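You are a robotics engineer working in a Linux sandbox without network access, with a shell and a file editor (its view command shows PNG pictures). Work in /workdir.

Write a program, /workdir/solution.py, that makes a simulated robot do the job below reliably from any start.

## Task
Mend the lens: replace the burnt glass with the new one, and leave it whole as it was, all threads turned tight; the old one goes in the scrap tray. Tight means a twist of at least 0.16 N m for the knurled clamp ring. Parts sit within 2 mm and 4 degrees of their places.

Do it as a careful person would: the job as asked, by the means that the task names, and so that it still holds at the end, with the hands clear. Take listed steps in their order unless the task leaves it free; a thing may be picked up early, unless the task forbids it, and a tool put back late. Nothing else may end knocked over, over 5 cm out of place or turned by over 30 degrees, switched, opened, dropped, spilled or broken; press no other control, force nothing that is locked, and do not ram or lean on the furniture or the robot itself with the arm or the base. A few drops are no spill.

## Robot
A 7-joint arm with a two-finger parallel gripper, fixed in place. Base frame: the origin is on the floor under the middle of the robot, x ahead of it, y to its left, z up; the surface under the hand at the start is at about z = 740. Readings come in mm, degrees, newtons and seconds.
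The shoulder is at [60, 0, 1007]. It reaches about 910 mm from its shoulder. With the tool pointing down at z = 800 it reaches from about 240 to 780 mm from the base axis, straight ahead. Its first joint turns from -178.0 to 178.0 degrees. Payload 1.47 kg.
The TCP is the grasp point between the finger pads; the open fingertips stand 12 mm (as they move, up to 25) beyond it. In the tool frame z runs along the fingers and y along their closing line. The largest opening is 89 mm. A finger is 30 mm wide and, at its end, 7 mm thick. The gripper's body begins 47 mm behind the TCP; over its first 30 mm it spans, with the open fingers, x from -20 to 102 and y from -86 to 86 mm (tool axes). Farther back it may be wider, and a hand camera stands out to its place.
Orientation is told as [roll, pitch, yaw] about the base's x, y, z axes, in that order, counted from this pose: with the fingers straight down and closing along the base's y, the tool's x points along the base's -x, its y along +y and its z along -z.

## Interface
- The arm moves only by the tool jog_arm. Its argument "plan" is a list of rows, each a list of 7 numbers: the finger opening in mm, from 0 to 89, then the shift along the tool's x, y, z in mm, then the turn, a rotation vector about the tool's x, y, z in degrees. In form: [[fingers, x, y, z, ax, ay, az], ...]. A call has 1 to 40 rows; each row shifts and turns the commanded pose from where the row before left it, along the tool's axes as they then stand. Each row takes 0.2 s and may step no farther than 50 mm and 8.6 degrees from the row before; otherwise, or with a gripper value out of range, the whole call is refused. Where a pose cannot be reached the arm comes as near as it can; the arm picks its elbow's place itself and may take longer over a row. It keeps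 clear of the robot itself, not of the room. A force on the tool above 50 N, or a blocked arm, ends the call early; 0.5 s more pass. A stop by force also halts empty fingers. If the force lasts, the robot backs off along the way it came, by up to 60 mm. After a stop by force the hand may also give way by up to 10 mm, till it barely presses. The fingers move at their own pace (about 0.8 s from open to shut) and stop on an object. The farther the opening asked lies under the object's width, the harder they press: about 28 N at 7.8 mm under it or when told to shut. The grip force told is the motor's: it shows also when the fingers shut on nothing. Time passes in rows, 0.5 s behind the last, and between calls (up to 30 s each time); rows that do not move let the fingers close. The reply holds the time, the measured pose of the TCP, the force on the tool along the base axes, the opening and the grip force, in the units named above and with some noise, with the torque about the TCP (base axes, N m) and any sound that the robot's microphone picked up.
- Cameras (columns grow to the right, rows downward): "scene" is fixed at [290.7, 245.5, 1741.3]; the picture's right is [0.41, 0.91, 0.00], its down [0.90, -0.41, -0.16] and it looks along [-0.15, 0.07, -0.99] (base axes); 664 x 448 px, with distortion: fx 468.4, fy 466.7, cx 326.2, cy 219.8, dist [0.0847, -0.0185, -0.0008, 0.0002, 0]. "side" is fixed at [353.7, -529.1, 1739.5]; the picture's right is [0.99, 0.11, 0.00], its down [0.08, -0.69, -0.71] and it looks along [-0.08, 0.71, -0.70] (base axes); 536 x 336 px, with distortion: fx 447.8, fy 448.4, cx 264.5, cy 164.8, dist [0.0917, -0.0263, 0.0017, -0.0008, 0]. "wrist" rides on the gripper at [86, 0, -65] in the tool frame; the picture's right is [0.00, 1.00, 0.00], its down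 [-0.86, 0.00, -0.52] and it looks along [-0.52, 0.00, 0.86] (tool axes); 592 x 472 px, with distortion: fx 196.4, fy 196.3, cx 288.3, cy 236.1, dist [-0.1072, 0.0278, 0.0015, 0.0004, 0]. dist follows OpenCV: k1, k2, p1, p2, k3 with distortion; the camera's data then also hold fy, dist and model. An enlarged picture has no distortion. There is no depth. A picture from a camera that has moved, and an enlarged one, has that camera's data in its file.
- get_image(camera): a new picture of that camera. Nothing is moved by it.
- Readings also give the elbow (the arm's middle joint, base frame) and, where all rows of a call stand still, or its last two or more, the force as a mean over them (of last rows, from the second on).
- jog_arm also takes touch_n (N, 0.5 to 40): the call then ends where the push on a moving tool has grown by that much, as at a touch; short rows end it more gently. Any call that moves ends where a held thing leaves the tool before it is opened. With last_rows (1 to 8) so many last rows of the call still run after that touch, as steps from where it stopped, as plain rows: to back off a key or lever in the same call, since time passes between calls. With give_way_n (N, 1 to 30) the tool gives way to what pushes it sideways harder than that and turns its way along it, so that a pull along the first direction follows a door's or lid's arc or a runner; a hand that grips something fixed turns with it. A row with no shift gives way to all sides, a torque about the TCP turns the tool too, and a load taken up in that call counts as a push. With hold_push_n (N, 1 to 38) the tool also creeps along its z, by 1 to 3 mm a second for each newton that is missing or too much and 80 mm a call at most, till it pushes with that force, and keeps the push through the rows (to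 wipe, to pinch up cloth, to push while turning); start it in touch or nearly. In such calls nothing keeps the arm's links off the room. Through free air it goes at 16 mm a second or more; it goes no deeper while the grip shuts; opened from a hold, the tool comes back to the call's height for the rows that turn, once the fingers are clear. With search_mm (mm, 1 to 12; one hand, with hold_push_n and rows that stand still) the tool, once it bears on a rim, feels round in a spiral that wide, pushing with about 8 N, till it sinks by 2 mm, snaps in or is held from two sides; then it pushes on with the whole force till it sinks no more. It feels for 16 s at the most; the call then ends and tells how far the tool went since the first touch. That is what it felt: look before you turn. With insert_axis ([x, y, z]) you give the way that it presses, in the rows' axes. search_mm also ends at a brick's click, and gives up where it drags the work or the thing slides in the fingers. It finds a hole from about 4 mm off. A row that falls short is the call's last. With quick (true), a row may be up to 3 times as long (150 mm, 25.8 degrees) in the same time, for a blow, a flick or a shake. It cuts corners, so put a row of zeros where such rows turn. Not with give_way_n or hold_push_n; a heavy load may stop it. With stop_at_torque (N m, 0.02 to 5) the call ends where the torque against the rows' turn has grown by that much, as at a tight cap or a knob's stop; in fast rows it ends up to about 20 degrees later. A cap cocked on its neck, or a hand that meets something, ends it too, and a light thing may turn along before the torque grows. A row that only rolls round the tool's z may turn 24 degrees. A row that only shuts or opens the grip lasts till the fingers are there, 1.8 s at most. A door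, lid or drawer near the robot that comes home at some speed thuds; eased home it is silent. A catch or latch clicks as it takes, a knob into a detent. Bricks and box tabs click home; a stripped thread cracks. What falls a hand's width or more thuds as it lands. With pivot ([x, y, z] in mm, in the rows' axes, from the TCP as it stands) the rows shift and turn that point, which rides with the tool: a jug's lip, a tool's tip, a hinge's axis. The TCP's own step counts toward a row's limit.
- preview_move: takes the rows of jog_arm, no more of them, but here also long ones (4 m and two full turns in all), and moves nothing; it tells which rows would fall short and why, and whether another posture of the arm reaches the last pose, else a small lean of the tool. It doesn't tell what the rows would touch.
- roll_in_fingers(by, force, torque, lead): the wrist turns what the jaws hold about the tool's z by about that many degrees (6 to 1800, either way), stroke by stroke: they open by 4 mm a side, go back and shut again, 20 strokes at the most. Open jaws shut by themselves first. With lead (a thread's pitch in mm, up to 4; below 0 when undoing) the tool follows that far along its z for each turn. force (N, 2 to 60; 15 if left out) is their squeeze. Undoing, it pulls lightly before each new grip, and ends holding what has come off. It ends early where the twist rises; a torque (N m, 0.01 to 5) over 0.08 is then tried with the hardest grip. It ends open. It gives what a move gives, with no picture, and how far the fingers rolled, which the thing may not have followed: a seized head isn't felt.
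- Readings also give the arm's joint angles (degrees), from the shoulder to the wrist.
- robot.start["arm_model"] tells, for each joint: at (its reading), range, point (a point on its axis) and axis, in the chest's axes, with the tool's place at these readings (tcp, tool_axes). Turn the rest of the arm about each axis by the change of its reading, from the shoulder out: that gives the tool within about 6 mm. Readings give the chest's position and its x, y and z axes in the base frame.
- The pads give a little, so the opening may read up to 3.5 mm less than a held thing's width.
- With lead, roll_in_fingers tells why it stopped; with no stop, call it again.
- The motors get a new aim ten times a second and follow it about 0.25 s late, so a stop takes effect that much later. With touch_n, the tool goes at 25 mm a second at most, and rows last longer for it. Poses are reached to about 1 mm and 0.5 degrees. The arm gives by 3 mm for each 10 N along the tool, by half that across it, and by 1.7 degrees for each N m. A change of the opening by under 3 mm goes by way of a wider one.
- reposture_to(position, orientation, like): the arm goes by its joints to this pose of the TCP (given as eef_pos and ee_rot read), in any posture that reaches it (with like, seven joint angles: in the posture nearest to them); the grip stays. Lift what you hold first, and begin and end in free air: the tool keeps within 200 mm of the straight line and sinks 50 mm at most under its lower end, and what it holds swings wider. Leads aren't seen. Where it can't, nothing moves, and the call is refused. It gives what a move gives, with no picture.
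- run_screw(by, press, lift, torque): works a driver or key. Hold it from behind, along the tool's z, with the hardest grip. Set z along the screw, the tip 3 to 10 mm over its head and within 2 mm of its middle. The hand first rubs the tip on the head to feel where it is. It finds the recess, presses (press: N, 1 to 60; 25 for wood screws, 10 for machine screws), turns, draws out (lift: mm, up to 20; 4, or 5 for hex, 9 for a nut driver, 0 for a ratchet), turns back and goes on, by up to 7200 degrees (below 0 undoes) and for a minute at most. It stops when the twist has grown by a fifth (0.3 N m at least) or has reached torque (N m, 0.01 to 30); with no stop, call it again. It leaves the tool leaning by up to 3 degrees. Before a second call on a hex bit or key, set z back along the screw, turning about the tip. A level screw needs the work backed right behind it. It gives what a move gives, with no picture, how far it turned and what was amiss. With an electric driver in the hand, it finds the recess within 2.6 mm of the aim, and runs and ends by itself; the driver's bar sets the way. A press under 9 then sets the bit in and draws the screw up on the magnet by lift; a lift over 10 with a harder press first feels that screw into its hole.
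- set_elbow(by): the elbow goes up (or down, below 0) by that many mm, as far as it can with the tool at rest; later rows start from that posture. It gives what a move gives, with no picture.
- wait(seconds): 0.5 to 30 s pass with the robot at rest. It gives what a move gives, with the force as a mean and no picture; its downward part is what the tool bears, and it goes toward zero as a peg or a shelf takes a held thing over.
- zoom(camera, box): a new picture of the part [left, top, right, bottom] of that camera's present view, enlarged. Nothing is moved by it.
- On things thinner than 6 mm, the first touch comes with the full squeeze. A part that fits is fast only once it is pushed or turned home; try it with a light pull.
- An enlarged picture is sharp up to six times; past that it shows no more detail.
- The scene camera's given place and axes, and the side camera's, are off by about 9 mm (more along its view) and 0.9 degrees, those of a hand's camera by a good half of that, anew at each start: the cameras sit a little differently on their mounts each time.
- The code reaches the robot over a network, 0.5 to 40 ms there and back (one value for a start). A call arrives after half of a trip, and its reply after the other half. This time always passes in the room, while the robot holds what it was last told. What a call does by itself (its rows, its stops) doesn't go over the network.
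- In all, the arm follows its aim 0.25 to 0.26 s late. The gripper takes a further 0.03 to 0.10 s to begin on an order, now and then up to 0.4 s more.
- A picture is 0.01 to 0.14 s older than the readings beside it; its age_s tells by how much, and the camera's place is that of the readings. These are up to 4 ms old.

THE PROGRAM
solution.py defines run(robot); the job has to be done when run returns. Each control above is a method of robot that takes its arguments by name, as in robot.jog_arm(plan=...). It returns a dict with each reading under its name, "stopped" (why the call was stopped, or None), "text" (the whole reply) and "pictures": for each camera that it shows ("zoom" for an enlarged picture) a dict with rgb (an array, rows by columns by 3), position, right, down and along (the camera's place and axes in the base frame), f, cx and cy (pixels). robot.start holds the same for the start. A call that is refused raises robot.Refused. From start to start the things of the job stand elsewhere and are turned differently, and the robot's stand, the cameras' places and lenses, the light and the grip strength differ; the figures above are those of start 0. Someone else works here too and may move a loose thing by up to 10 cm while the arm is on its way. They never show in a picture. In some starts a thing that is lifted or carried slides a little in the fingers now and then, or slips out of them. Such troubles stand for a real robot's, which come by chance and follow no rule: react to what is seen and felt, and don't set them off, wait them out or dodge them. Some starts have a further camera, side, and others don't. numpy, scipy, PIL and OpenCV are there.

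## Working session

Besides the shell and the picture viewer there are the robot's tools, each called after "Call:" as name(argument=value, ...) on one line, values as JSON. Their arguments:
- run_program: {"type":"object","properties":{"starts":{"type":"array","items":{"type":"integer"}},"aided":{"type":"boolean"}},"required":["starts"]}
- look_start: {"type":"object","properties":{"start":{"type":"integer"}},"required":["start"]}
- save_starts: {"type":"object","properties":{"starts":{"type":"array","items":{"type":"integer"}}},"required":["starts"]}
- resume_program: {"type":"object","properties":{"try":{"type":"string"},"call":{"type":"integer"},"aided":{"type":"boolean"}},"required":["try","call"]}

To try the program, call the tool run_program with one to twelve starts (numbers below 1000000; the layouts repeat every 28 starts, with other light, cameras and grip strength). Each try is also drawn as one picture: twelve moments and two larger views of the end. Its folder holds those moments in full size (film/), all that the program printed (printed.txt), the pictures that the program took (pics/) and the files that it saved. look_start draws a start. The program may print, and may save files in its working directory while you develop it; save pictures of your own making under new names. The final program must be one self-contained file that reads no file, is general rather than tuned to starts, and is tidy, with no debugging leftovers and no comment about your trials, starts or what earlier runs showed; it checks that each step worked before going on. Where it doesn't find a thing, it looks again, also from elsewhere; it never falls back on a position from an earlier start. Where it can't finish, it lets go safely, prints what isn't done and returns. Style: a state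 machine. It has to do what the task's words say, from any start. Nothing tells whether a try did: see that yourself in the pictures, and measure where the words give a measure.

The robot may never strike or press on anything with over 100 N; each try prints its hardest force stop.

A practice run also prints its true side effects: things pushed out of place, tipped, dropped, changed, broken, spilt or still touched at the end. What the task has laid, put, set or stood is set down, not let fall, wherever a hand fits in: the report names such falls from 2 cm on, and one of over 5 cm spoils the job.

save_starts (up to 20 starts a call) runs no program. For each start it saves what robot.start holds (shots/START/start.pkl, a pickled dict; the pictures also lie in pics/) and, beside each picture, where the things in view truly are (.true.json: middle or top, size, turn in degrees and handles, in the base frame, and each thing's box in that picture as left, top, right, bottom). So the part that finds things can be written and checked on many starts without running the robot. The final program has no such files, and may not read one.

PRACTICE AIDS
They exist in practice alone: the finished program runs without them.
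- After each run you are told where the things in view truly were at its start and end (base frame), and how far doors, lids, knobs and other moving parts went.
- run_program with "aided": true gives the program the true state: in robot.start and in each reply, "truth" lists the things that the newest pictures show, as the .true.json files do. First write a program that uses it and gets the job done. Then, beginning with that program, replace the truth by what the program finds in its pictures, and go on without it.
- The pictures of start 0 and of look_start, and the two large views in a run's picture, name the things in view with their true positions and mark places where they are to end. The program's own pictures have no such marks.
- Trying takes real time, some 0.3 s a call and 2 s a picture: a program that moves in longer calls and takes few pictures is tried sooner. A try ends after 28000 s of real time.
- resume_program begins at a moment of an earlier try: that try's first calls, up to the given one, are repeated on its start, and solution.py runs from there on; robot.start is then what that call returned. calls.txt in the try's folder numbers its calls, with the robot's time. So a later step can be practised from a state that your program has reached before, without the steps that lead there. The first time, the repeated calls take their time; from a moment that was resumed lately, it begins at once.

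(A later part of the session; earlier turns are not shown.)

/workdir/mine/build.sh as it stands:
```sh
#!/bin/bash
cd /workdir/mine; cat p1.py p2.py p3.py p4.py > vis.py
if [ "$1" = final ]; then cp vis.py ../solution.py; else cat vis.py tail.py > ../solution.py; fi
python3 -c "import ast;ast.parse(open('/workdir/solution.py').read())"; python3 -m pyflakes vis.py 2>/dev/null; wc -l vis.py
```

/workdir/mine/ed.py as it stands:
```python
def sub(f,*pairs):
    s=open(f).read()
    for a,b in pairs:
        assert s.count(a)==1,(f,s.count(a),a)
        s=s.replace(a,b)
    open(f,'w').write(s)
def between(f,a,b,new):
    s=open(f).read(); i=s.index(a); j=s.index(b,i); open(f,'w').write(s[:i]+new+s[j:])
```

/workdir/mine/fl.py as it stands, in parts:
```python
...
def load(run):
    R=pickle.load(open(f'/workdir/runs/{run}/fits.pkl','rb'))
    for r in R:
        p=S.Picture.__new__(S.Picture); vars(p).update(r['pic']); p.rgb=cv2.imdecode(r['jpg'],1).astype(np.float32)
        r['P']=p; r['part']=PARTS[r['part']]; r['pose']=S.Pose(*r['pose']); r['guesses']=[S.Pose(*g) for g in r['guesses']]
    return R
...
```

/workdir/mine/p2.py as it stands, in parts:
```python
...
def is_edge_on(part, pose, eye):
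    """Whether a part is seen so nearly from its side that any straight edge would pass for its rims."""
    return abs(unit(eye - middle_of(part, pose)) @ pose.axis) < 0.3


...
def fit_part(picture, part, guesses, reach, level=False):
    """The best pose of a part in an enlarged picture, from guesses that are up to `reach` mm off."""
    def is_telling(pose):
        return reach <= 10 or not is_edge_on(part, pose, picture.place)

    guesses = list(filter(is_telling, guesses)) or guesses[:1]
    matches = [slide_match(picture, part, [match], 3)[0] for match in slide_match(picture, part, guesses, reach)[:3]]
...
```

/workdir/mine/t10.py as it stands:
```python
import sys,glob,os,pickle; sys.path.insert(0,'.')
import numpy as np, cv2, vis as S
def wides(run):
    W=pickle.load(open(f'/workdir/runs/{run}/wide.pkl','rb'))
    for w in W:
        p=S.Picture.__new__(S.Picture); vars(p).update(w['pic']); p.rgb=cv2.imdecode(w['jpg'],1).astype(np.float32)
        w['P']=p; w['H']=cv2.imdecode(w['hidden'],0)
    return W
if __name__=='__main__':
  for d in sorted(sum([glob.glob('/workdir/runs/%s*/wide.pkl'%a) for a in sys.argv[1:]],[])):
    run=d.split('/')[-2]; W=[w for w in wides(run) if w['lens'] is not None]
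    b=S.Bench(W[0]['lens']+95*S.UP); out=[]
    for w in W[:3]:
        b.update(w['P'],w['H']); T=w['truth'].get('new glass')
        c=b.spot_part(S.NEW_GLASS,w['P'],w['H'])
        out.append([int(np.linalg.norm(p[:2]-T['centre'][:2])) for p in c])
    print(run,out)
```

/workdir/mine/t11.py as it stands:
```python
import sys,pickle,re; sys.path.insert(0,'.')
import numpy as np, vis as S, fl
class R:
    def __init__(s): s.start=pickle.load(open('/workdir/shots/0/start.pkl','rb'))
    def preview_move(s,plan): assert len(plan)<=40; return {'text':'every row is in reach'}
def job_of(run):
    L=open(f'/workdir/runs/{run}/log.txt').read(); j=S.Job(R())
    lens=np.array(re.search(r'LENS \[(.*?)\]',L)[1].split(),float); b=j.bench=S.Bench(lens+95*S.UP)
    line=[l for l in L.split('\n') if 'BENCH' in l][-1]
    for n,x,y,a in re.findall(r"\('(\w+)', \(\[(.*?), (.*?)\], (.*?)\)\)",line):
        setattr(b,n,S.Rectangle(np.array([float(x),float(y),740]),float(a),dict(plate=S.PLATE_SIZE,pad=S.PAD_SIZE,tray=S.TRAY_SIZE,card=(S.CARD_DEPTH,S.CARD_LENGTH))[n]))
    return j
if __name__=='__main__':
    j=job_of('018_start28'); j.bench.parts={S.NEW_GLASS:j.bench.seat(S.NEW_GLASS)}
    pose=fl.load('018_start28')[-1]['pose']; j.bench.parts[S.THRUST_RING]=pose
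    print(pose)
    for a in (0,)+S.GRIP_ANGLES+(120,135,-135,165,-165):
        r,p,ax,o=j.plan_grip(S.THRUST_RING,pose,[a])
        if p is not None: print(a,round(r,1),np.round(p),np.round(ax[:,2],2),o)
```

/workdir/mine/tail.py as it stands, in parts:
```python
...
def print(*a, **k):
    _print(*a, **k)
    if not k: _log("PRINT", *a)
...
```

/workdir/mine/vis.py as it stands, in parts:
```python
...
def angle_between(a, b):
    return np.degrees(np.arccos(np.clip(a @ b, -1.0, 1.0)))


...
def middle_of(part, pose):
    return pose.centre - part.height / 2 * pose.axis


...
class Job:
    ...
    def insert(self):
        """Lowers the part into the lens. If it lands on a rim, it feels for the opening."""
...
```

```bash
cd /workdir; ls; ls runs 2>/dev/null | tail -20; cat mine/tail.py; cat mine/fl.py; cat /tmp/v7.py
```

```text
mine
pics
runs
shots
solution.py
start0
025_start95
025_start96
026_start112
026_start113
026_start114
026_start115
026_start116
026_start117
026_start118
026_start119
026_start120
026_start121
026_start122
026_start97
027_start120
027_start123
027_start124
027_start125
027_start140
027_start141


# ======================================================================= DEV ONLY
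import pickle as _pk, time as _time, traceback as _tb
_LOG = open("log.txt", "w"); _REC = []; _TRUTH = {}
def _log(*a):
    print(*a, file=_LOG, flush=True)
_print = print
def print(*a, **k):
    _print(*a, **k)
    if not k: _log("PRINT", *a)
_NAMES = {"new glass": "new glass", "burnt glass": "burnt glass", "thrust ring": "green thrust ring", "clamp ring": "knurled clamp ring"}
class _Proxy:
    def __init__(s, robot):
        s.r = robot; s.start = robot.start; s.Refused = robot.Refused; s.n = 0; s.note(robot.start)
    def note(s, r):
        for t in r.get("truth") or []:
            old = _TRUTH.get(t["name"]); _TRUTH[t["name"]] = t
            if old and "centre" in t and (np.abs(np.array(old["centre"]) - t["centre"]).max() > 1.5 or abs(old.get("tilt", 0) - t.get("tilt", 0)) > 1):
                _log("      TRUTH", t["name"], old["centre"], "->", t["centre"], "tilt", t.get("tilt"), "yaw", t.get("yaw"))
    def __getattr__(s, name):
        f = getattr(s.r, name)
        def call(**k):
            r = f(**k); s.n += 1
            opts = {a: b for a, b in k.items() if a != "plan"}
            if "plan" in k:
                P = np.array(k["plan"]); opts["rows"] = len(P); opts["g"] = float(P[-1, 0]); opts["d"] = np.round(P[:, 1:].sum(0), 1).tolist()
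            if "eef_pos" in r and name != "get_image":
                ex = [l for l in r["text"].split("\n") if not l.startswith(("chest", "elbow", "t:", "eef_pos", "ee_rot", "contact_force", "moment", "grip_", "joint", "mean force"))]
                _log(f"  {s.n} {name[:4]} {opts} t{r['t']} p{r['eef_pos']} r{r['ee_rot']} F{r.get('mean force', r['contact_force'])} Mz{r['moment'][2]} w{r['grip_width']} g{r['grip_force']} j7 {r['joint angles'][6]}", " | ".join(e[:150] for e in ex))
            else:
                _log(f"  {s.n} {name} {opts}")
            s.note(r)
            return r
        return call
_fit = fit_part
def fit_part(picture, part, guesses, reach, level=False):
    t = _time.process_time(); pose = _fit(picture, part, guesses, reach, level)
    T = _TRUTH.get(_NAMES[part.name]); mid = pose.centre - pose.axis * part.height / 2
    ok = looks_like(part, picture, pose, True)
    _log(f"    FIT {part.name} top {np.round(pose.centre, 2)} tilt {pose.tilt:.1f} sup {pose.support:.2f} like {ok} dguess {np.round(pose.centre - guesses[0].centre, 1)} cpu {_time.process_time() - t:.1f}",
         f"err {np.round(mid - T['centre'], 1)} ttilt {T.get('tilt')}" if T else "")
    _REC.append(dict(n=_P[0].n, part=part.name, jpg=cv2.imencode(".png", picture.rgb.astype(np.uint8))[1], pic={k: v for k, v in vars(picture).items() if k != "rgb"},
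                     guesses=[(g.centre, g.axis) for g in guesses], reach=reach, pose=(pose.centre, pose.axis, pose.support), truth=T, tcp=(_J[0].arm.place, _J[0].arm.axes), held=_J[0].arm.held is not None, w=_J[0].arm.reply["grip_width"]))
    return pose
_P = []; _J = []; _WIDE = []
_wide = Arm.wide
def _w(self):
    picture, hidden = _wide(self)
    _WIDE.append(dict(n=_P[0].n, jpg=cv2.imencode(".png", picture.rgb.astype(np.uint8))[1], pic={k: v for k, v in vars(picture).items() if k != "rgb"}, hidden=cv2.imencode(".png", hidden)[1],
                      truth=dict(_TRUTH), lens=_J[0].bench and _J[0].bench.lens, tcp=(self.place, self.axes)))
    return picture, hidden
Arm.wide = _w
def _wrap(name):
    f = getattr(Job, name)
    def g(self):
        _log(f"STATE {name} {self.steps[0][0].name if self.steps else ''} {self.steps[0][1].name if self.steps else ''} cpu {_time.process_time():.0f}")
        out = f(self)
        if name == "calibrate" and self.bench: _log("    LENS", np.round(self.bench.lens, 2), "mount", np.round(self.arm.mount, 2))
        if name in ("survey", "carry", "search"): _log("    BENCH", *[(n, r and (np.round(r.middle[:2]).tolist(), float(r.angle))) for n, r in vars(self.bench).items() if n in ("plate", "pad", "tray", "card")])
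        if name == "carry" and self.arm.hold: _log("    HOLD", np.round(self.arm.hold.centre, 2), np.round(self.arm.hold.axis, 3), "target", self.target and np.round(self.target.centre, 1))
        return out
    setattr(Job, name, g)
for _s in State:
    if _s is not State.DONE: _wrap(_s.name.lower())
INJECT = None
def _inject(job):
    """dev: let the part fall from a tilted hand, once, to test the recovery"""
    arm = job.arm; rng = job.rng
    if INJECT.get("side") and job.part.is_glass:
        spot = job.bench.bare_spots(job.part)[0]
        for off in (60, -60, 75, -75, 45, -45):
            yaw = arm.bearing(spot) - 180 + off
            ax = hand_axes(yaw) @ turn([0, 58, 0])
            if arm.can_lean(spot, ax, 65): break
        place = np.append(spot[:2], job.bench.z + 25) - ax @ middle_of(job.part, arm.hold)
        job.travel(place, ax); arm.move(place + 12 * UP, ax, stride=4); arm.feel(-16 * UP)
        _log("    INJECT side", job.part.name, np.round(arm.held_pose().centre), round(arm.held_pose().tilt))
        arm.set_opening(70); arm.move(arm.place + 70 * UP, stride=8); raise Dropped()
    lo, hi = INJECT["pitch"]
    yaw = arm.bearing(arm.place) - 180 + rng.choice([-1, 1]) * rng.uniform(50, 80)
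    spot = job.bench.bare_spots(job.part)[0] if rng.random() > INJECT.get("here", 0) else (job.bench.tray.middle if job.goal is Goal.TRAY else job.bench.lens) + np.append(rng.uniform(-1, 1, 2) * INJECT.get("spread", 35), 0)
    axes = hand_axes(yaw) @ turn([0, rng.uniform(lo, hi), 0])
    place = np.append(spot[:2], job.bench.z + rng.uniform(*INJECT["height"])) - axes @ arm.hold.centre
    job.travel(place, axes)
    _log("    INJECT", job.part.name, np.round(arm.held_pose().centre), round(arm.held_pose().tilt))
    arm.opening = 2 * job.part.radius + 16
    arm.jog([np.zeros(6)] * 6)
    arm.held = None; raise Dropped()
_pg = Job.plan_grip
def _p(self, part, pose, angles=GRIP_ANGLES):
    if INJECT and INJECT.get("side") and part.is_glass and self.steps[0] in STEPS and STEPS.index(self.steps[0]) in getattr(self, "todo", INJECT["steps"]):
        angles = (INJECT["side"],)
    return _pg(self, part, pose, angles)
Job.plan_grip = _p
_carry = Job.carry
def _c(self):
    if INJECT:
        if not hasattr(self, "rng"):
            self.rng = np.random.default_rng(int(abs(self.bench.lens[0] * 1000 + self.arm.mount[0] * 1e4))); self.todo = list(INJECT["steps"])
        k = STEPS.index(self.steps[0]) if self.steps[0] in STEPS else -1
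        if k == 2 and INJECT.pop("tray", None):
            t = self.bench.tray; d = 95 * heading(self.rng.uniform(0, 360))
            self.bench.tray = Rectangle(t.middle + d, t.angle + self.rng.uniform(-30, 30), t.size); _log("    INJECT tray", d.round())
        if k in self.todo and len(self.steps) == 6 - k:
            self.todo.remove(k); self.travel(self.arm.place, self.arm.axes); self.bench.update(*self.arm.wide()); _inject(self)
    return _carry(self)
Job.carry = _c
def run(robot):
    _P.append(_Proxy(robot)); _J.append(Job(_P[0]))
    try:
        _J[0].run()
    except Exception:
        _log(_tb.format_exc()); _print(_tb.format_exc())
    _pk.dump(_WIDE, open("wide.pkl", "wb")); _pk.dump(_REC, open("fits.pkl", "wb"))
import sys,pickle; sys.path.insert(0,'/workdir/mine')
import numpy as np, cv2, vis as S, devlib as D
PARTS={p.name:p for p in (S.NEW_GLASS,S.OLD_GLASS,S.THRUST_RING,S.CLAMP_RING)}
def load(run):
    R=pickle.load(open(f'/workdir/runs/{run}/fits.pkl','rb'))
    for r in R:
        p=S.Picture.__new__(S.Picture); vars(p).update(r['pic']); p.rgb=cv2.imdecode(r['jpg'],1).astype(np.float32)
        r['P']=p; r['part']=PARTS[r['part']]; r['pose']=S.Pose(*r['pose']); r['guesses']=[S.Pose(*g) for g in r['guesses']]
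    return R
def show(R,out='/workdir/mine/a.png',cols=4,w=370,h=295):
    ims=[]
    for r in R:
        im=D.draw(S,r['P'],r['part'],r['pose']); cv2.putText(im,f"{r['n']} {r['part'].name} {r['pose'].support:.2f}",(5,25),0,0.8,(0,255,255),2); ims.append(im)
    D.grid(ims,cols,out,w,h)
if __name__=='__main__':
    R=load(sys.argv[1]); ns=[int(x) for x in sys.argv[2:]]
    show([r for r in R if not ns or r['n'] in ns][:20])
import sys,time; sys.path.insert(0,'/workdir/mine')
from t11 import *
from t10 import wides
j=job_of('021_start30'); b=j.bench
for w in wides('021_start30')[1:]: b.update(w['P'],w['H'])
b.parts={S.OLD_GLASS:b.seat(S.OLD_GLASS),S.NEW_GLASS:S.Pose(np.array([259,463,755.]),S.UP),S.CLAMP_RING:S.Pose(np.array([112,547,772.]),S.UP)}
j.steps.pop(0); j.arm.held=S.THRUST_RING
for a in (0,30,-30,45,-45,60,-60,75,-75,90,-90,120,-120,135,-135,150,-150,165,180):
    pose=S.Pose(np.zeros(3),S.UP); p,ax=S.grip_pose(S.THRUST_RING,pose,0,a,8)
    j.arm.hold=S.Pose(ax.T@(pose.centre-p),ax.T@pose.axis); t=time.time()
    T,yaw=j.plan_release()
    if T is None: print(a,None,round(time.time()-t,1)); continue
    p,ax=j.arm.pose_to_hold_at(T.centre,yaw,T.axis)
    print(a,T.centre.round(),round(T.tilt),'cam up by',round(np.degrees(np.arcsin(ax[2,0]))),round(time.time()-t,1))
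for run in ('021_start34','021_start39'):
    j=job_of(run); j.bench.parts={S.NEW_GLASS:j.bench.seat(S.NEW_GLASS)}
    pose=[r for r in fl.load(run) if r['pose'].support>.6][-1]['pose']; j.bench.parts[S.THRUST_RING]=pose
    print(run,pose.centre.round(),pose.axis.round(2),[(a,round(float(r[0]),1)) for a in S.GRIP_ANGLES if (r:=j.plan_grip(S.THRUST_RING,pose,[a]))[0]>-12])
```

```bash
cd /workdir/mine; sed -n 305,330p p4.py
```

```text
        The hand comes as nearly from the part's top as it can, so a part that has fallen over is
        set down a quarter turn nearer to upright each time.
        """
        arm, width = self.arm, 2 * part.radius
        seated = self.in_lens(part, pose, THREAD_LENGTH)
        yaws = arm.yaws(pose.centre)
        if part is CLAMP_RING and seated:
            yaws = sorted(yaws)[2:]
        bite = part.bite - (1.7 if seated and part is THRUST_RING else 0)   # keeps the pads off the glass below
        options = sorted(product(enumerate(yaws), angles, (FINGER_ROOM, 6), (0,) if seated else (0, 2.5)),
                         key=lambda option: option[0][0] + 2 * abs(option[1]) - 2 * option[2] + 40 * option[3])
        wanted = 0.5 if seated else 3.0 if pose.tilt < 45 else 1.0
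        best = (-np.inf, None, None, None)
        for (_, yaw), angle, spare, raised in options:
            place, axes = grip_pose(part, pose, yaw, angle, bite)
            place = place + raised * UP
            if not arm.can_lean(place, axes, 65):
                continue
            above = place - (HOVER + part.bite) * axes[:, 2]
            sight = np.linspace(above + axes @ CAMERA_PLACE, middle_of(part, pose), 12)[:-3]
            room = min(self.room(place, axes, width, [part]), self.room(place, axes, width + spare, [part]),
                       self.room(above, axes, width + spare), self.bench.clearance(sight, [part]).min())
            failures = sum(abs(axes[:, 1] @ bad[:, 1]) > 0.93 and axes[:, 2] @ bad[:, 2] > 0.97
                           for bad in self.bad_grips)
            room = min(room, wanted) - 0.8 * failures
            if room > best[0] and (room < LEAST_ROOM or arm.reaches(place, axes)):
```

```bash
cd /workdir; grep -n -E "STATE|FIT|TRUTH|INJECT" runs/027_start120/log.txt | tail -45 | cut -c1-220
```

```text
576:    FIT clamp ring top [333.84 265.29 748.54] tilt 163.8 sup 0.30 like True dguess [-9.4  0.2  9.3] cpu 0.4 err [-3.7 -0.7 -6.1] ttilt 90
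577:    FIT clamp ring top [329.05 259.29 769.75] tilt 91.4 sup 0.66 like True dguess [-30.2  -5.8   0.5] cpu 0.9 err [1.2 0.8 0.1] ttilt 90
578:    FIT clamp ring top [357.2  272.88 775.64] tilt 60.5 sup 0.49 like True dguess [ 4.7  7.8 -7. ] cpu 0.9 err [ 1.8  3.3 -2.2] ttilt 90
579:    FIT clamp ring top [337.96 261.82 751.07] tilt 146.8 sup 0.31 like True dguess [-14.5  -3.3  -5.4] cpu 0.4 err [ 3.   1.  -5.5] ttilt 90
580:STATE approach clamp ring ASIDE cpu 90
584:    FIT clamp ring top [328.09 258.22 769.93] tilt 89.8 sup 0.70 like True dguess [-1.5 -1.1  0.1] cpu 0.4 err [ 0.1 -0.1 -0.1] ttilt 90
586:    FIT clamp ring top [328.01 258.59 769.29] tilt 89.7 sup 0.71 like True dguess [-1.6 -0.7 -0.5] cpu 0.6 err [ 0.1  0.2 -0.8] ttilt 90
587:    FIT clamp ring top [346.45 266.36 775.28] tilt 13.6 sup 0.18 like True dguess [ 2.8 -0.6  3.5] cpu 0.5 err [  2.6   3.7 -10.3] ttilt 90
588:    FIT clamp ring top [350.12 266.07 746.83] tilt 168.5 sup 0.18 like True dguess [ 6.5 -0.9  7. ] cpu 0.5 err [ 5.3  1.5 -7.5] ttilt 90
589:    FIT clamp ring top [327.99 258.6  769.29] tilt 89.7 sup 0.71 like True dguess [-31.7  -8.4  -0.5] cpu 0.9 err [ 0.1  0.2 -0.8] ttilt 90
590:    FIT clamp ring top [340.53 274.75 787.85] tilt 17.0 sup 0.24 like True dguess [-12.3   7.8   4.6] cpu 0.6 err [ 1.7 12.2  2.5] ttilt 90
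591:    FIT clamp ring top [341.7  266.23 754.68] tilt 146.1 sup 0.22 like True dguess [-11.1  -0.7  -2.3] cpu 0.5 err [ 7.3  4.9 -2. ] ttilt 90
592:STATE grasp clamp ring ASIDE cpu 94
601:      TRUTH knurled clamp ring [342.0, 266.0, 770.0] -> [343.0, 266.0, 778.0] tilt 90 yaw -62.0
602:STATE carry clamp ring ASIDE cpu 94
604:      TRUTH knurled clamp ring [343.0, 266.0, 778.0] -> [343.0, 266.0, 811.0] tilt 90 yaw -62.0
608:      TRUTH knurled clamp ring [343.0, 266.0, 811.0] -> [274.0, 326.0, 801.0] tilt 0 yaw 149.0
610:    FIT clamp ring top [274.51 324.44 816.93] tilt 0.2 sup 0.81 like True dguess [ 1.1 -1.6  0.3] cpu 0.4 err [ 0.6 -1.6 -0.1] ttilt 0
613:STATE set_down clamp ring ASIDE cpu 98
615:      TRUTH knurled clamp ring [274.0, 326.0, 801.0] -> [272.0, 329.0, 801.0] tilt 0 yaw 150.0
617:      TRUTH knurled clamp ring [272.0, 329.0, 801.0] -> [274.0, 327.0, 761.0] tilt 0 yaw 149.0
619:      TRUTH knurled clamp ring [274.0, 327.0, 761.0] -> [275.0, 327.0, 756.0] tilt 0 yaw 149.0
622:STATE check clamp ring ASIDE cpu 98
624:    FIT clamp ring top [274.87 327.81 771.77] tilt 0.6 sup 0.85 like True dguess [-1.   2.2 -0.8] cpu 0.1 err [-0.2  1.  -0.2] ttilt 0
626:STATE approach thrust ring LENS cpu 99
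630:    FIT thrust ring top [363.95 406.54 831.04] tilt 0.2 sup 0.86 like True dguess [-0.2 -0.1  0.2] cpu 0.1 err [-0.1 -0.4 -0.5] ttilt 0
632:STATE approach clamp ring LENS cpu 99
636:    FIT clamp ring top [275.21 327.25 771.54] tilt 0.6 sup 0.83 like True dguess [ 0.3 -0.7 -0.3] cpu 0.1 err [ 0.2  0.4 -0.5] ttilt 0
637:STATE grasp clamp ring LENS cpu 99
645:      TRUTH knurled clamp ring [276.0, 327.0, 756.0] -> [275.0, 328.0, 764.0] tilt 0 yaw 149.0
646:STATE carry clamp ring LENS cpu 99
648:      TRUTH knurled clamp ring [275.0, 328.0, 764.0] -> [364.0, 406.0, 868.0] tilt 0 yaw 44.0
650:    FIT clamp ring top [364.64 406.28 883.89] tilt 0.4 sup 0.86 like True dguess [ 0.  -0.3  0.2] cpu 0.2 err [ 0.7  0.2 -0.1] ttilt 0
653:STATE insert clamp ring LENS cpu 99
655:      TRUTH knurled clamp ring [364.0, 406.0, 868.0] -> [363.0, 407.0, 849.0] tilt 0 yaw 44.0
657:      TRUTH knurled clamp ring [363.0, 407.0, 849.0] -> [365.0, 407.0, 850.0] tilt 1 yaw 44.0
659:      TRUTH knurled clamp ring [365.0, 407.0, 850.0] -> [363.0, 407.0, 849.0] tilt 1 yaw 45.0
661:      TRUTH knurled clamp ring [363.0, 407.0, 849.0] -> [365.0, 407.0, 850.0] tilt 1 yaw 44.0
663:      TRUTH knurled clamp ring [365.0, 407.0, 850.0] -> [363.0, 406.0, 849.0] tilt 0 yaw 44.0
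666:      TRUTH knurled clamp ring [363.0, 406.0, 850.0] -> [364.0, 407.0, 824.0] tilt 0 yaw 44.0
667:STATE screw_on clamp ring LENS cpu 99
748:STATE check clamp ring LENS cpu 100
750:    FIT clamp ring top [364.05 406.7  834.88] tilt 0.3 sup 0.80 like True dguess [-0.1 -0.8 -0.2] cpu 0.1 err [ 0.1 -0.4 -0.1] ttilt 0
752:STATE inspect   cpu 100
757:    FIT burnt glass top [495.72 184.62 758.44] tilt 0.3 sup 0.87 like True dguess [ 0.4 -0.2  0.3] cpu 0.1 err [-0.2  0.6 -0.1] ttilt 0
```

```bash
cd /workdir; grep -n -E "STATE|FIT|TRUTH|INJECT" runs/027_start120/log.txt | tail -85 | head -42 | cut -c1-220
```

```text
437:    FIT clamp ring top [442.88 180.29 785.39] tilt 29.7 sup 0.39 like True dguess [-6.4 -8.4  2.2] cpu 0.3 err [-2.3  2.2 -9.5] ttilt 180
438:    FIT clamp ring top [426.04 188.1  757.05] tilt 145.0 sup 0.33 like True dguess [-23.2  -0.5   0. ] cpu 0.3 err [ -5.5  -0.3 -10.8] ttilt 180
440:    FIT clamp ring top [380.18 379.43 841.76] tilt 17.2 sup 0.26 like False dguess [ 16.1 -27.2   5. ] cpu 0.3 err [-59.4 201.1  45.5] ttilt 180
441:    FIT clamp ring top [377.38 393.09 803.9 ] tilt 177.8 sup 0.25 like False dguess [ 13.3 -13.6  -0.9] cpu 0.3 err [-62.  209.6  38.9] ttilt 180
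442:    FIT clamp ring top [378.4  389.09 832.51] tilt 87.2 sup 0.26 like False dguess [ -1.7 -17.6  -2.3] cpu 0.3 err [-71.9 217.4  50.7] ttilt 180
443:    FIT clamp ring top [361.53 413.22 850.73] tilt 59.0 sup 0.31 like False dguess [-11.7   6.6   2.5] cpu 0.3 err [-69.5 219.1  61.5] ttilt 180
444:    FIT clamp ring top [387.57 373.05 829.82] tilt 119.3 sup 0.29 like True dguess [ 14.3 -33.6   7.8] cpu 0.3 err [-60.1 201.   56.6] ttilt 180
448:    FIT clamp ring top [490.31 -27.93 766.63] tilt 3.8 sup 0.17 like True dguess [ 24.2 -14.6  -5.2] cpu 0.4 err [  50.3 -210.8  -30.3] ttilt 180
449:    FIT clamp ring top [466.73  -5.21 754.18] tilt 163.6 sup 0.19 like True dguess [ 0.6  8.1 14.4] cpu 0.4 err [  31.3 -191.   -11.5] ttilt 180
450:    FIT clamp ring top [484.26 -33.66 772.52] tilt 88.6 sup 0.11 like True dguess [  2.2 -20.3   2.7] cpu 0.5 err [  41.1 -201.2   -8.9] ttilt 180
451:    FIT clamp ring top [482.59 -23.93 783.11] tilt 61.3 sup 0.14 like True dguess [  7.3 -10.6  -0.1] cpu 0.4 err [  34.8 -196.    -5.6] ttilt 180
452:    FIT clamp ring top [459.77 -11.84 751.41] tilt 144.0 sup 0.13 like True dguess [-15.5   1.5  -5.6] cpu 0.5 err [  28.2 -189.1  -16.6] ttilt 180
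454:    FIT clamp ring top [225.05 480.07 773.67] tilt 17.1 sup 0.08 like True dguess [-17.1  -6.6   1.9] cpu 0.4 err [-214.5  301.7  -22.6] ttilt 180
455:    FIT clamp ring top [228.48 477.94 741.34] tilt 179.0 sup 0.17 like True dguess [-13.6  -8.7   1.5] cpu 0.4 err [-210.7  295.2  -23.7] ttilt 180
456:    FIT clamp ring top [219.83 456.73 775.7 ] tilt 94.1 sup 0.25 like True dguess [-38.3 -29.9   5.9] cpu 0.4 err [-211.2  287.6   -4.2] ttilt 180
457:    FIT clamp ring top [216.43 469.81 780.89] tilt 56.5 sup 0.14 like True dguess [-34.8 -16.8  -2.3] cpu 0.3 err [-213.9  296.9   -8.9] ttilt 180
458:    FIT clamp ring top [221.32 493.41 770.58] tilt 120.2 sup 0.14 like True dguess [-30.    6.8  13.6] cpu 0.4 err [-214.1  297.    -2.4] ttilt 180
460:    FIT clamp ring top [343.87 391.74 783.1 ] tilt 13.9 sup 0.30 like True dguess [-8.2 -4.9 11.3] cpu 0.4 err [-98.1 206.3 -13.4] ttilt 180
461:    FIT clamp ring top [345.75 380.32 749.6 ] tilt 163.5 sup 0.22 like True dguess [ -6.4 -16.3   9.8] cpu 0.4 err [-92.8 201.8 -16.1] ttilt 180
462:    FIT clamp ring top [374.52 413.91 767.35] tilt 88.5 sup 0.26 like True dguess [ 6.4 17.3 -2.5] cpu 0.4 err [-75.8 219.6 -14.1] ttilt 180
463:    FIT clamp ring top [370.05 403.76 779.28] tilt 34.3 sup 0.29 like True dguess [ 8.8  7.1 -3.9] cpu 0.4 err [-76.1 215.2 -14.9] ttilt 180
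464:    FIT clamp ring top [330.74 379.57 760.4 ] tilt 144.9 sup 0.34 like True dguess [-30.5 -17.1   3.4] cpu 0.3 err [-100.9  202.    -7.5] ttilt 180
466:    FIT clamp ring top [453.28 174.02 777.53] tilt 2.9 sup 0.36 like False dguess [ 5.2 -8.6  5.7] cpu 0.3 err [ 13.8  -8.4 -19.5] ttilt 180
467:    FIT clamp ring top [441.2  182.17 763.1 ] tilt 179.5 sup 0.82 like True dguess [-6.9 -0.5 23.3] cpu 0.8 err [ 2.1 -0.8 -1.9] ttilt 180
469:STATE approach clamp ring ASIDE cpu 80
474:    FIT clamp ring top [438.78 182.7  765.1 ] tilt 179.7 sup 0.84 like True dguess [-2.4  0.5  2. ] cpu 0.1 err [-0.2 -0.4  0.1] ttilt 180
475:STATE grasp clamp ring ASIDE cpu 81
482:      TRUTH knurled clamp ring [439.0, 183.0, 781.0] -> [440.0, 182.0, 789.0] tilt 180 yaw 115.0
483:STATE carry clamp ring ASIDE cpu 81
485:      TRUTH knurled clamp ring [440.0, 182.0, 789.0] -> [439.0, 182.0, 799.0] tilt 180 yaw 115.0
556:      TRUTH knurled clamp ring [439.0, 182.0, 799.0] -> [345.0, 268.0, 815.0] tilt 89 yaw -68.0
558:    FIT clamp ring top [330.25 261.25 813.66] tilt 90.2 sup 0.68 like True dguess [-0.2  0.6 -0.1] cpu 1.0 err [-0.2 -0.1 -1.3] ttilt 89
561:STATE set_down clamp ring ASIDE cpu 86
563:      TRUTH knurled clamp ring [345.0, 268.0, 815.0] -> [344.0, 266.0, 814.0] tilt 89 yaw -65.0
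565:      TRUTH knurled clamp ring [344.0, 266.0, 814.0] -> [344.0, 264.0, 775.0] tilt 89 yaw -67.0
567:      TRUTH knurled clamp ring [344.0, 264.0, 775.0] -> [343.0, 265.0, 770.0] tilt 89 yaw -67.0
570:STATE check clamp ring ASIDE cpu 86
572:    FIT clamp ring top [327.68 258.33 768.89] tilt 89.8 sup 0.71 like True dguess [-1.3  0.4 -0.5] cpu 0.5 err [-0.3 -0.  -1.2] ttilt 90
574:    FIT clamp ring top [329.13 259.21 769.75] tilt 91.5 sup 0.67 like True dguess [0.2 1.3 0.4] cpu 0.5 err [1.2 0.8 0.2] ttilt 90
575:    FIT clamp ring top [342.76 265.97 780.14] tilt 16.4 sup 0.30 like True dguess [-0.5  0.9  8.9] cpu 0.3 err [-3.7 -0.5 -5.2] ttilt 90
576:    FIT clamp ring top [333.84 265.29 748.54] tilt 163.8 sup 0.30 like True dguess [-9.4  0.2  9.3] cpu 0.4 err [-3.7 -0.7 -6.1] ttilt 90
577:    FIT clamp ring top [329.05 259.29 769.75] tilt 91.4 sup 0.66 like True dguess [-30.2  -5.8   0.5] cpu 0.9 err [1.2 0.8 0.1] ttilt 90
```

```bash
cd /workdir; grep -n -E "STATE|FIT|TRUTH|INJECT" runs/027_start120/log.txt | grep -n -E "clamp" | awk -F: '$2>150 && $2<436' | cut -c1-230 | head -50
```

```text
56:194:      TRUTH knurled clamp ring [355.0, 258.0, 756.0] -> [430.0, 273.0, 756.0] tilt 0 yaw 141.0
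88:283:STATE approach clamp ring LENS cpu 24
89:287:    FIT clamp ring top [341.45 257.28 797.27] tilt 40.0 sup 0.64 like True dguess [-13.6  -1.1  25.5] cpu 0.3 err [-81.3  -8.4  29. ] ttilt 0
90:289:    FIT clamp ring top [365.9  253.77 792.59] tilt 19.7 sup 0.07 like False dguess [10.9 -4.6 20.8] cpu 0.1 err [-58.8 -18.2  21.5] ttilt 0
91:290:    FIT clamp ring top [360.16 227.18 778.3 ] tilt 13.9 sup 0.09 like False dguess [  5.1 -31.2   6.5] cpu 0.3 err [-66.  -45.6   6.8] ttilt 0
92:291:    FIT clamp ring top [372.82 242.29 755.17] tilt 161.4 sup 0.11 like False dguess [ 17.8 -16.1  15.4] cpu 0.6 err [-61.  -34.2  14.3] ttilt 0
93:292:    FIT clamp ring top [348.93 196.58 765.07] tilt 89.6 sup 0.07 like False dguess [-22.1 -61.8  -4.7] cpu 0.3 err [-70.4 -64.5   9. ] ttilt 0
94:293:    FIT clamp ring top [364.16 248.87 790.69] tilt 33.9 sup 0.07 like False dguess [-0.1 -9.5  7.5] cpu 0.4 err [-57.  -22.8  21.4] ttilt 0
95:294:    FIT clamp ring top [362.72 244.36 762.17] tilt 124.1 sup 0.08 like False dguess [ -1.5 -14.1   5.2] cpu 0.4 err [-54.1 -27.   15.2] ttilt 0
96:295:STATE approach clamp ring LENS cpu 26
97:299:    FIT clamp ring top [345.12 244.83 798.42] tilt 39.2 sup 0.01 like False dguess [  3.7 -12.4   1.1] cpu 0.1 err [-77.3 -21.4  30. ] ttilt 0
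98:301:    FIT clamp ring top [351.3  285.19 795.43] tilt 38.0 sup 0.06 like True dguess [ 9.9 27.9 -1.8] cpu 0.1 err [-71.7  19.1  26.8] ttilt 0
99:302:    FIT clamp ring top [371.5  285.56 789.1 ] tilt 20.3 sup 0.05 like True dguess [22.8 20.9  3.6] cpu 0.4 err [-64.   12.9  18.1] ttilt 0
100:303:    FIT clamp ring top [350.12 284.17 767.12] tilt 161.2 sup 0.04 like True dguess [ 1.5 19.6 13.6] cpu 0.4 err [-74.8  11.8  26.3] ttilt 0
101:304:    FIT clamp ring top [377.07 283.38 786.96] tilt 86.7 sup 0.00 like False dguess [12.4 18.8  3.5] cpu 0.1 err [-68.9  11.5  30. ] ttilt 0
102:305:    FIT clamp ring top [397.72 270.9  783.03] tilt 32.6 sup 0.20 like True dguess [ 39.9   6.3 -13.9] cpu 0.5 err [-40.8  -3.   13.5] ttilt 0
103:306:    FIT clamp ring top [344.31 267.45 770.32] tilt 128.3 sup 0.03 like True dguess [-13.5   2.8  -0.4] cpu 0.5 err [-77.9   4.3  24.2] ttilt 0
104:307:STATE search clamp ring ASIDE cpu 28
105:312:    FIT clamp ring top [430.76 273.18 772.08] tilt 1.0 sup 0.80 like True dguess [2.7 0.5 0.3] cpu 0.4 err [1.  0.  0.1] ttilt 0
106:314:STATE approach clamp ring ASIDE cpu 32
107:318:    FIT clamp ring top [429.61 272.76 771.77] tilt 0.8 sup 0.67 like True dguess [-1.5 -0.3 -0. ] cpu 0.6 err [-0.3 -0.4 -0.2] ttilt 0
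108:320:    FIT clamp ring top [429.83 272.66 771.82] tilt 0.9 sup 0.66 like True dguess [-1.3 -0.4  0. ] cpu 0.6 err [-0.  -0.5 -0.2] ttilt 0
109:321:    FIT clamp ring top [429.83 272.62 771.77] tilt 0.9 sup 0.66 like True dguess [-1.3 -0.4 -0. ] cpu 1.0 err [-0.  -0.6 -0.2] ttilt 0
110:322:    FIT clamp ring top [429.97 272.78 740.39] tilt 179.7 sup 0.41 like True dguess [-1.2 -0.2  0.6] cpu 1.0 err [-0.1 -0.3  0.4] ttilt 0
111:323:    FIT clamp ring top [429.04 276.35 772.11] tilt 79.3 sup 0.47 like True dguess [-18.1   3.3   2.3] cpu 1.0 err [  1.8 -12.1  13.2] ttilt 0
112:324:    FIT clamp ring top [426.97 287.61 780.51] tilt 33.5 sup 0.35 like True dguess [-13.3  14.6  -2.7] cpu 0.5 err [-0.8  6.1 11.2] ttilt 0
113:325:    FIT clamp ring top [429.78 266.59 764.66] tilt 120.3 sup 0.24 like True dguess [-10.5  -6.4   7.7] cpu 0.5 err [-3.1  7.1 16.7] ttilt 0
116:333:STATE approach clamp ring LENS cpu 38
117:337:    FIT clamp ring top [429.67 272.69 771.85] tilt 0.9 sup 0.67 like True dguess [-0.   0.1  0.1] cpu 0.7 err [-0.2 -0.5 -0.1] ttilt 0
118:339:    FIT clamp ring top [429.71 272.7  771.95] tilt 0.8 sup 0.66 like True dguess [0.  0.1 0.1] cpu 0.5 err [-0.1 -0.5 -0.1] ttilt 0
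119:340:    FIT clamp ring top [429.71 272.7  771.95] tilt 0.8 sup 0.66 like True dguess [0.  0.1 0.1] cpu 0.9 err [-0.1 -0.5 -0.1] ttilt 0
120:341:    FIT clamp ring top [429.86 272.87 740.54] tilt 179.7 sup 0.42 like True dguess [0.2 0.3 0.7] cpu 1.0 err [-0.2 -0.2  0.5] ttilt 0
121:342:    FIT clamp ring top [429.07 275.12 767.99] tilt 83.4 sup 0.45 like True dguess [-16.6   2.5  -1.8] cpu 1.1 err [  2.3 -13.4  10.2] ttilt 0
122:343:    FIT clamp ring top [426.53 287.39 780.76] tilt 35.9 sup 0.37 like True dguess [-12.3  14.8  -2.5] cpu 0.5 err [-0.1  5.6 11.8] ttilt 0
123:344:    FIT clamp ring top [428.92 269.93 768.7 ] tilt 117.4 sup 0.24 like True dguess [-10.   -2.6  11.7] cpu 0.5 err [-3.7 10.9 20.1] ttilt 0
124:345:STATE grasp clamp ring LENS cpu 43
125:355:      TRUTH knurled clamp ring [431.0, 273.0, 756.0] -> [430.0, 273.0, 765.0] tilt 0 yaw 140.0
126:357:      TRUTH knurled clamp ring [430.0, 273.0, 765.0] -> [430.0, 273.0, 798.0] tilt 0 yaw 140.0
127:360:      TRUTH knurled clamp ring [430.0, 273.0, 798.0] -> [318.0, 272.0, 809.0] tilt 25 yaw -1.0
128:361:    INJECT clamp ring [313. 277. 823.] 25
129:363:      TRUTH knurled clamp ring [318.0, 272.0, 809.0] -> [404.0, 210.0, 770.0] tilt 146 yaw 115.0
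130:365:STATE search clamp ring ASIDE cpu 44
131:370:    FIT clamp ring top [402.08 212.18 787.51] tilt 26.7 sup 0.43 like False dguess [-0.   1.5 15.7] cpu 0.9 err [-0.4 -4.9  3.2] ttilt 146
132:371:    FIT clamp ring top [394.84 208.63 749.66] tilt 171.6 sup 0.51 like True dguess [-7.3 -2.   9.9] cpu 0.8 err [-7.2 -0.2 -4.5] ttilt 146
133:372:    FIT clamp ring top [407.74 210.47 770.4 ] tilt 90.7 sup 0.00 like True dguess [-10.4  -0.2   0.6] cpu 0.1 err [-12.3   0.3   0.6] ttilt 146
134:373:    FIT clamp ring top [396.15 211.26 779.11] tilt 33.7 sup 0.51 like False dguess [-15.1   0.6  -4.1] cpu 0.6 err [ 0.8 -0.8 -4.2] ttilt 146
135:374:    FIT clamp ring top [413.14 207.39 753.98] tilt 146.4 sup 0.66 like True dguess [ 1.9 -3.3 -3. ] cpu 0.6 err [ 0.5 -0.6 -2.7] ttilt 146
136:376:STATE approach clamp ring ASIDE cpu 50
137:382:    FIT clamp ring top [412.08 207.8  754.94] tilt 146.9 sup 0.67 like True dguess [-1.1  0.4  1. ] cpu 0.5 err [-0.4 -0.2 -1.7] ttilt 146
138:384:    FIT clamp ring top [412.07 207.91 754.63] tilt 146.7 sup 0.00 like True dguess [-1.1  0.5  0.7] cpu 0.2 err [-0.5 -0.  -2. ] ttilt 146
```

```bash
cd /workdir/mine; python3 - <<'E'
from ed import sub
sub('p2.py',
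('''    def is_telling(pose):
        return reach <= 10 or not is_edge_on(part, pose, picture.place)

''','''    expected = guesses[0].axis

    def is_telling(pose):
        return (reach <= 10 and angle_between(pose.axis, expected) < 20) or not is_edge_on(part, pose, picture.place)

'''))
E
./build.sh; awk 'length>120{print FILENAME": "FNR}' p?.py
python3 - <<'E'
import sys; sys.path.insert(0,'/workdir/mine')
import fl, vis as S, numpy as np
R=fl.load('027_start120')
for r in R:
    if r['reach']<=10:
        p=S.fit_part(r['P'],r['part'],r['guesses'],r['reach'])
        if abs(p.support-r['pose'].support)>0.03: print(r['n'],r['part'].name,round(r['pose'].support,2),round(p.support,2))
print('done')
E
```

```text
1544 vis.py
181 clamp ring 0.64 0.0
done
```

```bash
cd /workdir/mine; cat > /tmp/w1.py <<'E'
import sys,glob,os; sys.path.insert(0,'/workdir/mine')
import fl, vis as S, numpy as np
n=0
for d in sorted(glob.glob('/workdir/runs/02[0-7]_*')):
    if not os.path.exists(d+'/fits.pkl'): continue
    run=os.path.basename(d)
    for r in fl.load(run):
        if r['reach']<=10 and r['pose'].support>0.42:
            n+=1
            if S.is_edge_on(r['part'],r['pose'],r['P'].place) and S.angle_between(r['pose'].axis,r['guesses'][0].axis)>=20:
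                T=r['truth']; print(run,r['n'],r['part'].name,round(r['pose'].support,2),round(r['pose'].tilt),T and T.get('tilt'),T and np.round(S.middle_of(r['part'],r['pose'])-T['centre'],1), r['held'])
print(n)
E
python3 /tmp/w1.py
```

```text
027_start120 181 clamp ring 0.64 40 0 [-81.3  -8.4  29. ] False
827
```

Call:
run_program(starts=[142,143,144,145,146,147], aided=true)

```text
start 142: the program ran to its end; ended at 471 s after 259 calls; force stops 0; side effects: none; picture: runs/028_start142/film.png
truly, at the start (base frame, mm): new glass middle [259.0, 463.0, 747.0], turned 38.0 degrees; green thrust ring middle [293.0, 548.0, 824.0], turned -45.0 degrees; knurled clamp ring middle [293.0, 548.0, 819.0], turned -45.0 degrees; burnt glass middle [293.0, 548.0, 814.0], turned -45.0 degrees; lens scrap top [375.0, 388.0, 744.0], turned -20.0 degrees; scrap tray middle [375.0, 388.0, 752.0], turned -20.0 degrees
truly, at the end (base frame, mm): new glass middle [294.0, 548.0, 814.0], turned 39.0 degrees; green thrust ring middle [294.0, 548.0, 824.0], turned -41.0 degrees; knurled clamp ring middle [293.0, 548.0, 819.0], turned 147.0 degrees; burnt glass middle [373.0, 388.0, 751.0], turned -147.0 degrees; lens scrap top [375.0, 388.0, 744.0], turned -20.0 degrees; scrap tray middle [375.0, 388.0, 752.0], turned -20.0 degrees; lens leaflet middle [445.0, 651.0, 873.0], turned -46.0 degrees; rubber pad middle [159.0, 654.0, 744.0], turned -45.0 degrees
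The clamp ring is set aside.
The thrust ring is set aside.
The burnt glass is laid in the scrap tray.
The new glass is fitted to the lens.
The thrust ring is fitted to the lens.
The clamp ring is fitted to the lens.
The lens is mended.

start 143: the program ran to its end; ended at 492 s after 252 calls; force stops 0; side effects: none; picture: runs/028_start143/film.png
truly, at the start (base frame, mm): new glass middle [249.0, 527.0, 747.0], turned -143.0 degrees; green thrust ring middle [329.0, 583.0, 824.0], turned -45.0 degrees; knurled clamp ring middle [329.0, 583.0, 819.0], turned -45.0 degrees; burnt glass middle [329.0, 583.0, 814.0], turned -45.0 degrees; lens scrap top [447.0, 411.0, 744.0], turned -74.0 degrees
truly, at the end (base frame, mm): new glass middle [329.0, 583.0, 814.0], turned -133.0 degrees; green thrust ring middle [329.0, 583.0, 824.0], turned -42.0 degrees; knurled clamp ring middle [329.0, 583.0, 819.0], turned 152.0 degrees; burnt glass middle [447.0, 412.0, 751.0], turned -44.0 degrees; lens scrap top [447.0, 411.0, 744.0], turned -74.0 degrees; scrap tray middle [447.0, 411.0, 752.0], turned -74.0 degrees; lens leaflet middle [411.0, 762.0, 873.0], turned -43.0 degrees; rubber pad middle [194.0, 689.0, 744.0], turned -45.0 degrees
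The clamp ring is set aside.
The thrust ring is set aside.
The burnt glass is laid in the scrap tray.
The new glass is fitted to the lens.
The thrust ring is fitted to the lens.
The clamp ring is fitted to the lens.
The lens is mended.

start 144: the program ran to its end; ended at 492 s after 256 calls; force stops 0; side effects: none; picture: runs/028_start144/film.png
truly, at the start (base frame, mm): new glass middle [75.0, 453.0, 747.0], turned -168.0 degrees; green thrust ring middle [258.0, 442.0, 824.0], turned -45.0 degrees; knurled clamp ring middle [258.0, 442.0, 819.0], turned -45.0 degrees; burnt glass middle [258.0, 442.0, 814.0], turned -45.0 degrees; lens scrap top [394.0, 177.0, 744.0], turned -20.0 degrees; lens leaflet middle [387.0, 552.0, 873.0], turned -45.0 degrees; rubber pad middle [124.0, 548.0, 744.0], turned -45.0 degrees; scrap tray middle [394.0, 177.0, 752.0], turned -20.0 degrees
truly, at the end (base frame, mm): new glass middle [258.0, 442.0, 814.0], turned -167.0 degrees; green thrust ring middle [258.0, 441.0, 824.0], turned -54.0 degrees; knurled clamp ring middle [258.0, 442.0, 819.0], turned -104.0 degrees; burnt glass middle [393.0, 178.0, 751.0], turned -149.0 degrees; lens scrap top [394.0, 177.0, 744.0], turned -20.0 degrees; scrap tray middle [394.0, 177.0, 752.0], turned -20.0 degrees; lens leaflet middle [387.0, 552.0, 873.0], turned -45.0 degrees
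The clamp ring is set aside.
The thrust ring is set aside.
The burnt glass is laid in the scrap tray.
The new glass is fitted to the lens.
The thrust ring slipped out of the fingers.
The thrust ring is set aside.
The new glass is fitted to the lens.
The thrust ring is fitted to the lens.
The clamp ring is fitted to the lens.
The lens is mended.

start 145: the program ran to its end; ended at 527 s after 295 calls; force stops 0; side effects: none; picture: runs/028_start145/film.png
truly, at the start (base frame, mm): new glass middle [438.0, 401.0, 754.0], turned 142.0 degrees; green thrust ring middle [364.0, 407.0, 824.0], turned -45.0 degrees; knurled clamp ring middle [364.0, 407.0, 819.0], turned -45.0 degrees; burnt glass middle [364.0, 407.0, 814.0], turned -45.0 degrees; lens scrap top [506.0, 201.0, 744.0], turned -59.0 degrees; scrap tray middle [506.0, 201.0, 752.0], turned -59.0 degrees; lens leaflet middle [508.0, 533.0, 873.0], turned -45.0 degrees
truly, at the end (base frame, mm): new glass middle [365.0, 407.0, 814.0], turned 142.0 degrees; green thrust ring middle [364.0, 407.0, 824.0], turned -45.0 degrees; knurled clamp ring middle [364.0, 407.0, 819.0], turned 152.0 degrees; burnt glass middle [506.0, 203.0, 751.0], turned 175.0 degrees; lens scrap top [506.0, 201.0, 744.0], turned -59.0 degrees; scrap tray middle [506.0, 201.0, 752.0], turned -59.0 degrees; lens leaflet middle [508.0, 533.0, 873.0], turned -45.0 degrees; rubber pad middle [230.0, 513.0, 744.0], turned -45.0 degrees
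The clamp ring is set aside.
The thrust ring is set aside.
The burnt glass is laid in the scrap tray.
The new glass is set aside.
The new glass is fitted to the lens.
The thrust ring is fitted to the lens.
The clamp ring is set aside.
The thrust ring is fitted to the lens.
The clamp ring is fitted to the lens.
The lens is mended.

start 146: the program ran to its end; ended at 328 s after 172 calls; force stops 0; side effects: none; picture: runs/028_start146/film.png
truly, at the start (base frame, mm): new glass middle [509.0, 410.0, 747.0], turned 71.0 degrees; green thrust ring middle [435.0, 548.0, 824.0], turned -45.0 degrees; knurled clamp ring middle [435.0, 548.0, 819.0], turned -45.0 degrees; burnt glass middle [435.0, 548.0, 814.0], turned -45.0 degrees; lens scrap top [671.0, 399.0, 744.0], turned -60.0 degrees; scrap tray middle [671.0, 399.0, 752.0], turned -60.0 degrees
truly, at the end (base frame, mm): new glass middle [435.0, 548.0, 814.0], turned 70.0 degrees; green thrust ring middle [435.0, 549.0, 824.0], turned -43.0 degrees; knurled clamp ring middle [345.0, 469.0, 756.0], turned 138.0 degrees; burnt glass middle [658.0, 393.0, 751.0], turned 161.0 degrees; lens scrap top [671.0, 399.0, 744.0], turned -60.0 degrees; lens leaflet middle [531.0, 703.0, 873.0], turned -42.0 degrees; rubber pad middle [301.0, 654.0, 744.0], turned -45.0 degrees; scrap tray middle [671.0, 399.0, 752.0], turned -60.0 degrees
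The clamp ring is set aside.
The thrust ring is set aside.
The burnt glass is laid in the scrap tray.
The new glass is fitted to the lens.
Stopped: there is no room to set the thrust ring down.
Not done: the thrust ring is not set aside.
Not done: the thrust ring is not fitted to the lens.
Not done: the clamp ring is not fitted to the lens.

start 147: the program ran to its end; ended at 470 s after 235 calls; force stops 0; side effects: none; picture: runs/028_start147/film.png
truly, at the start (base frame, mm): new glass middle [166.0, 688.0, 753.0], turned -46.0 degrees; green thrust ring middle [364.0, 619.0, 824.0], turned -45.0 degrees; knurled clamp ring middle [364.0, 619.0, 819.0], turned -45.0 degrees; burnt glass middle [364.0, 619.0, 814.0], turned -45.0 degrees; lens scrap top [593.0, 417.0, 744.0], turned -56.0 degrees
truly, at the end (base frame, mm): new glass middle [364.0, 619.0, 814.0], turned -50.0 degrees; green thrust ring middle [364.0, 619.0, 824.0], turned -45.0 degrees; knurled clamp ring middle [364.0, 619.0, 819.0], turned -33.0 degrees; burnt glass middle [591.0, 418.0, 751.0], turned -179.0 degrees; lens scrap top [593.0, 417.0, 744.0], turned -56.0 degrees; scrap tray middle [593.0, 417.0, 752.0], turned -56.0 degrees; lens leaflet middle [469.0, 751.0, 873.0], turned -46.0 degrees
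The clamp ring is set aside.
The thrust ring is set aside.
The burnt glass is laid in the scrap tray.
The new glass is fitted to the lens.
The thrust ring is fitted to the lens.
The clamp ring is fitted to the lens.
The lens is mended.
```

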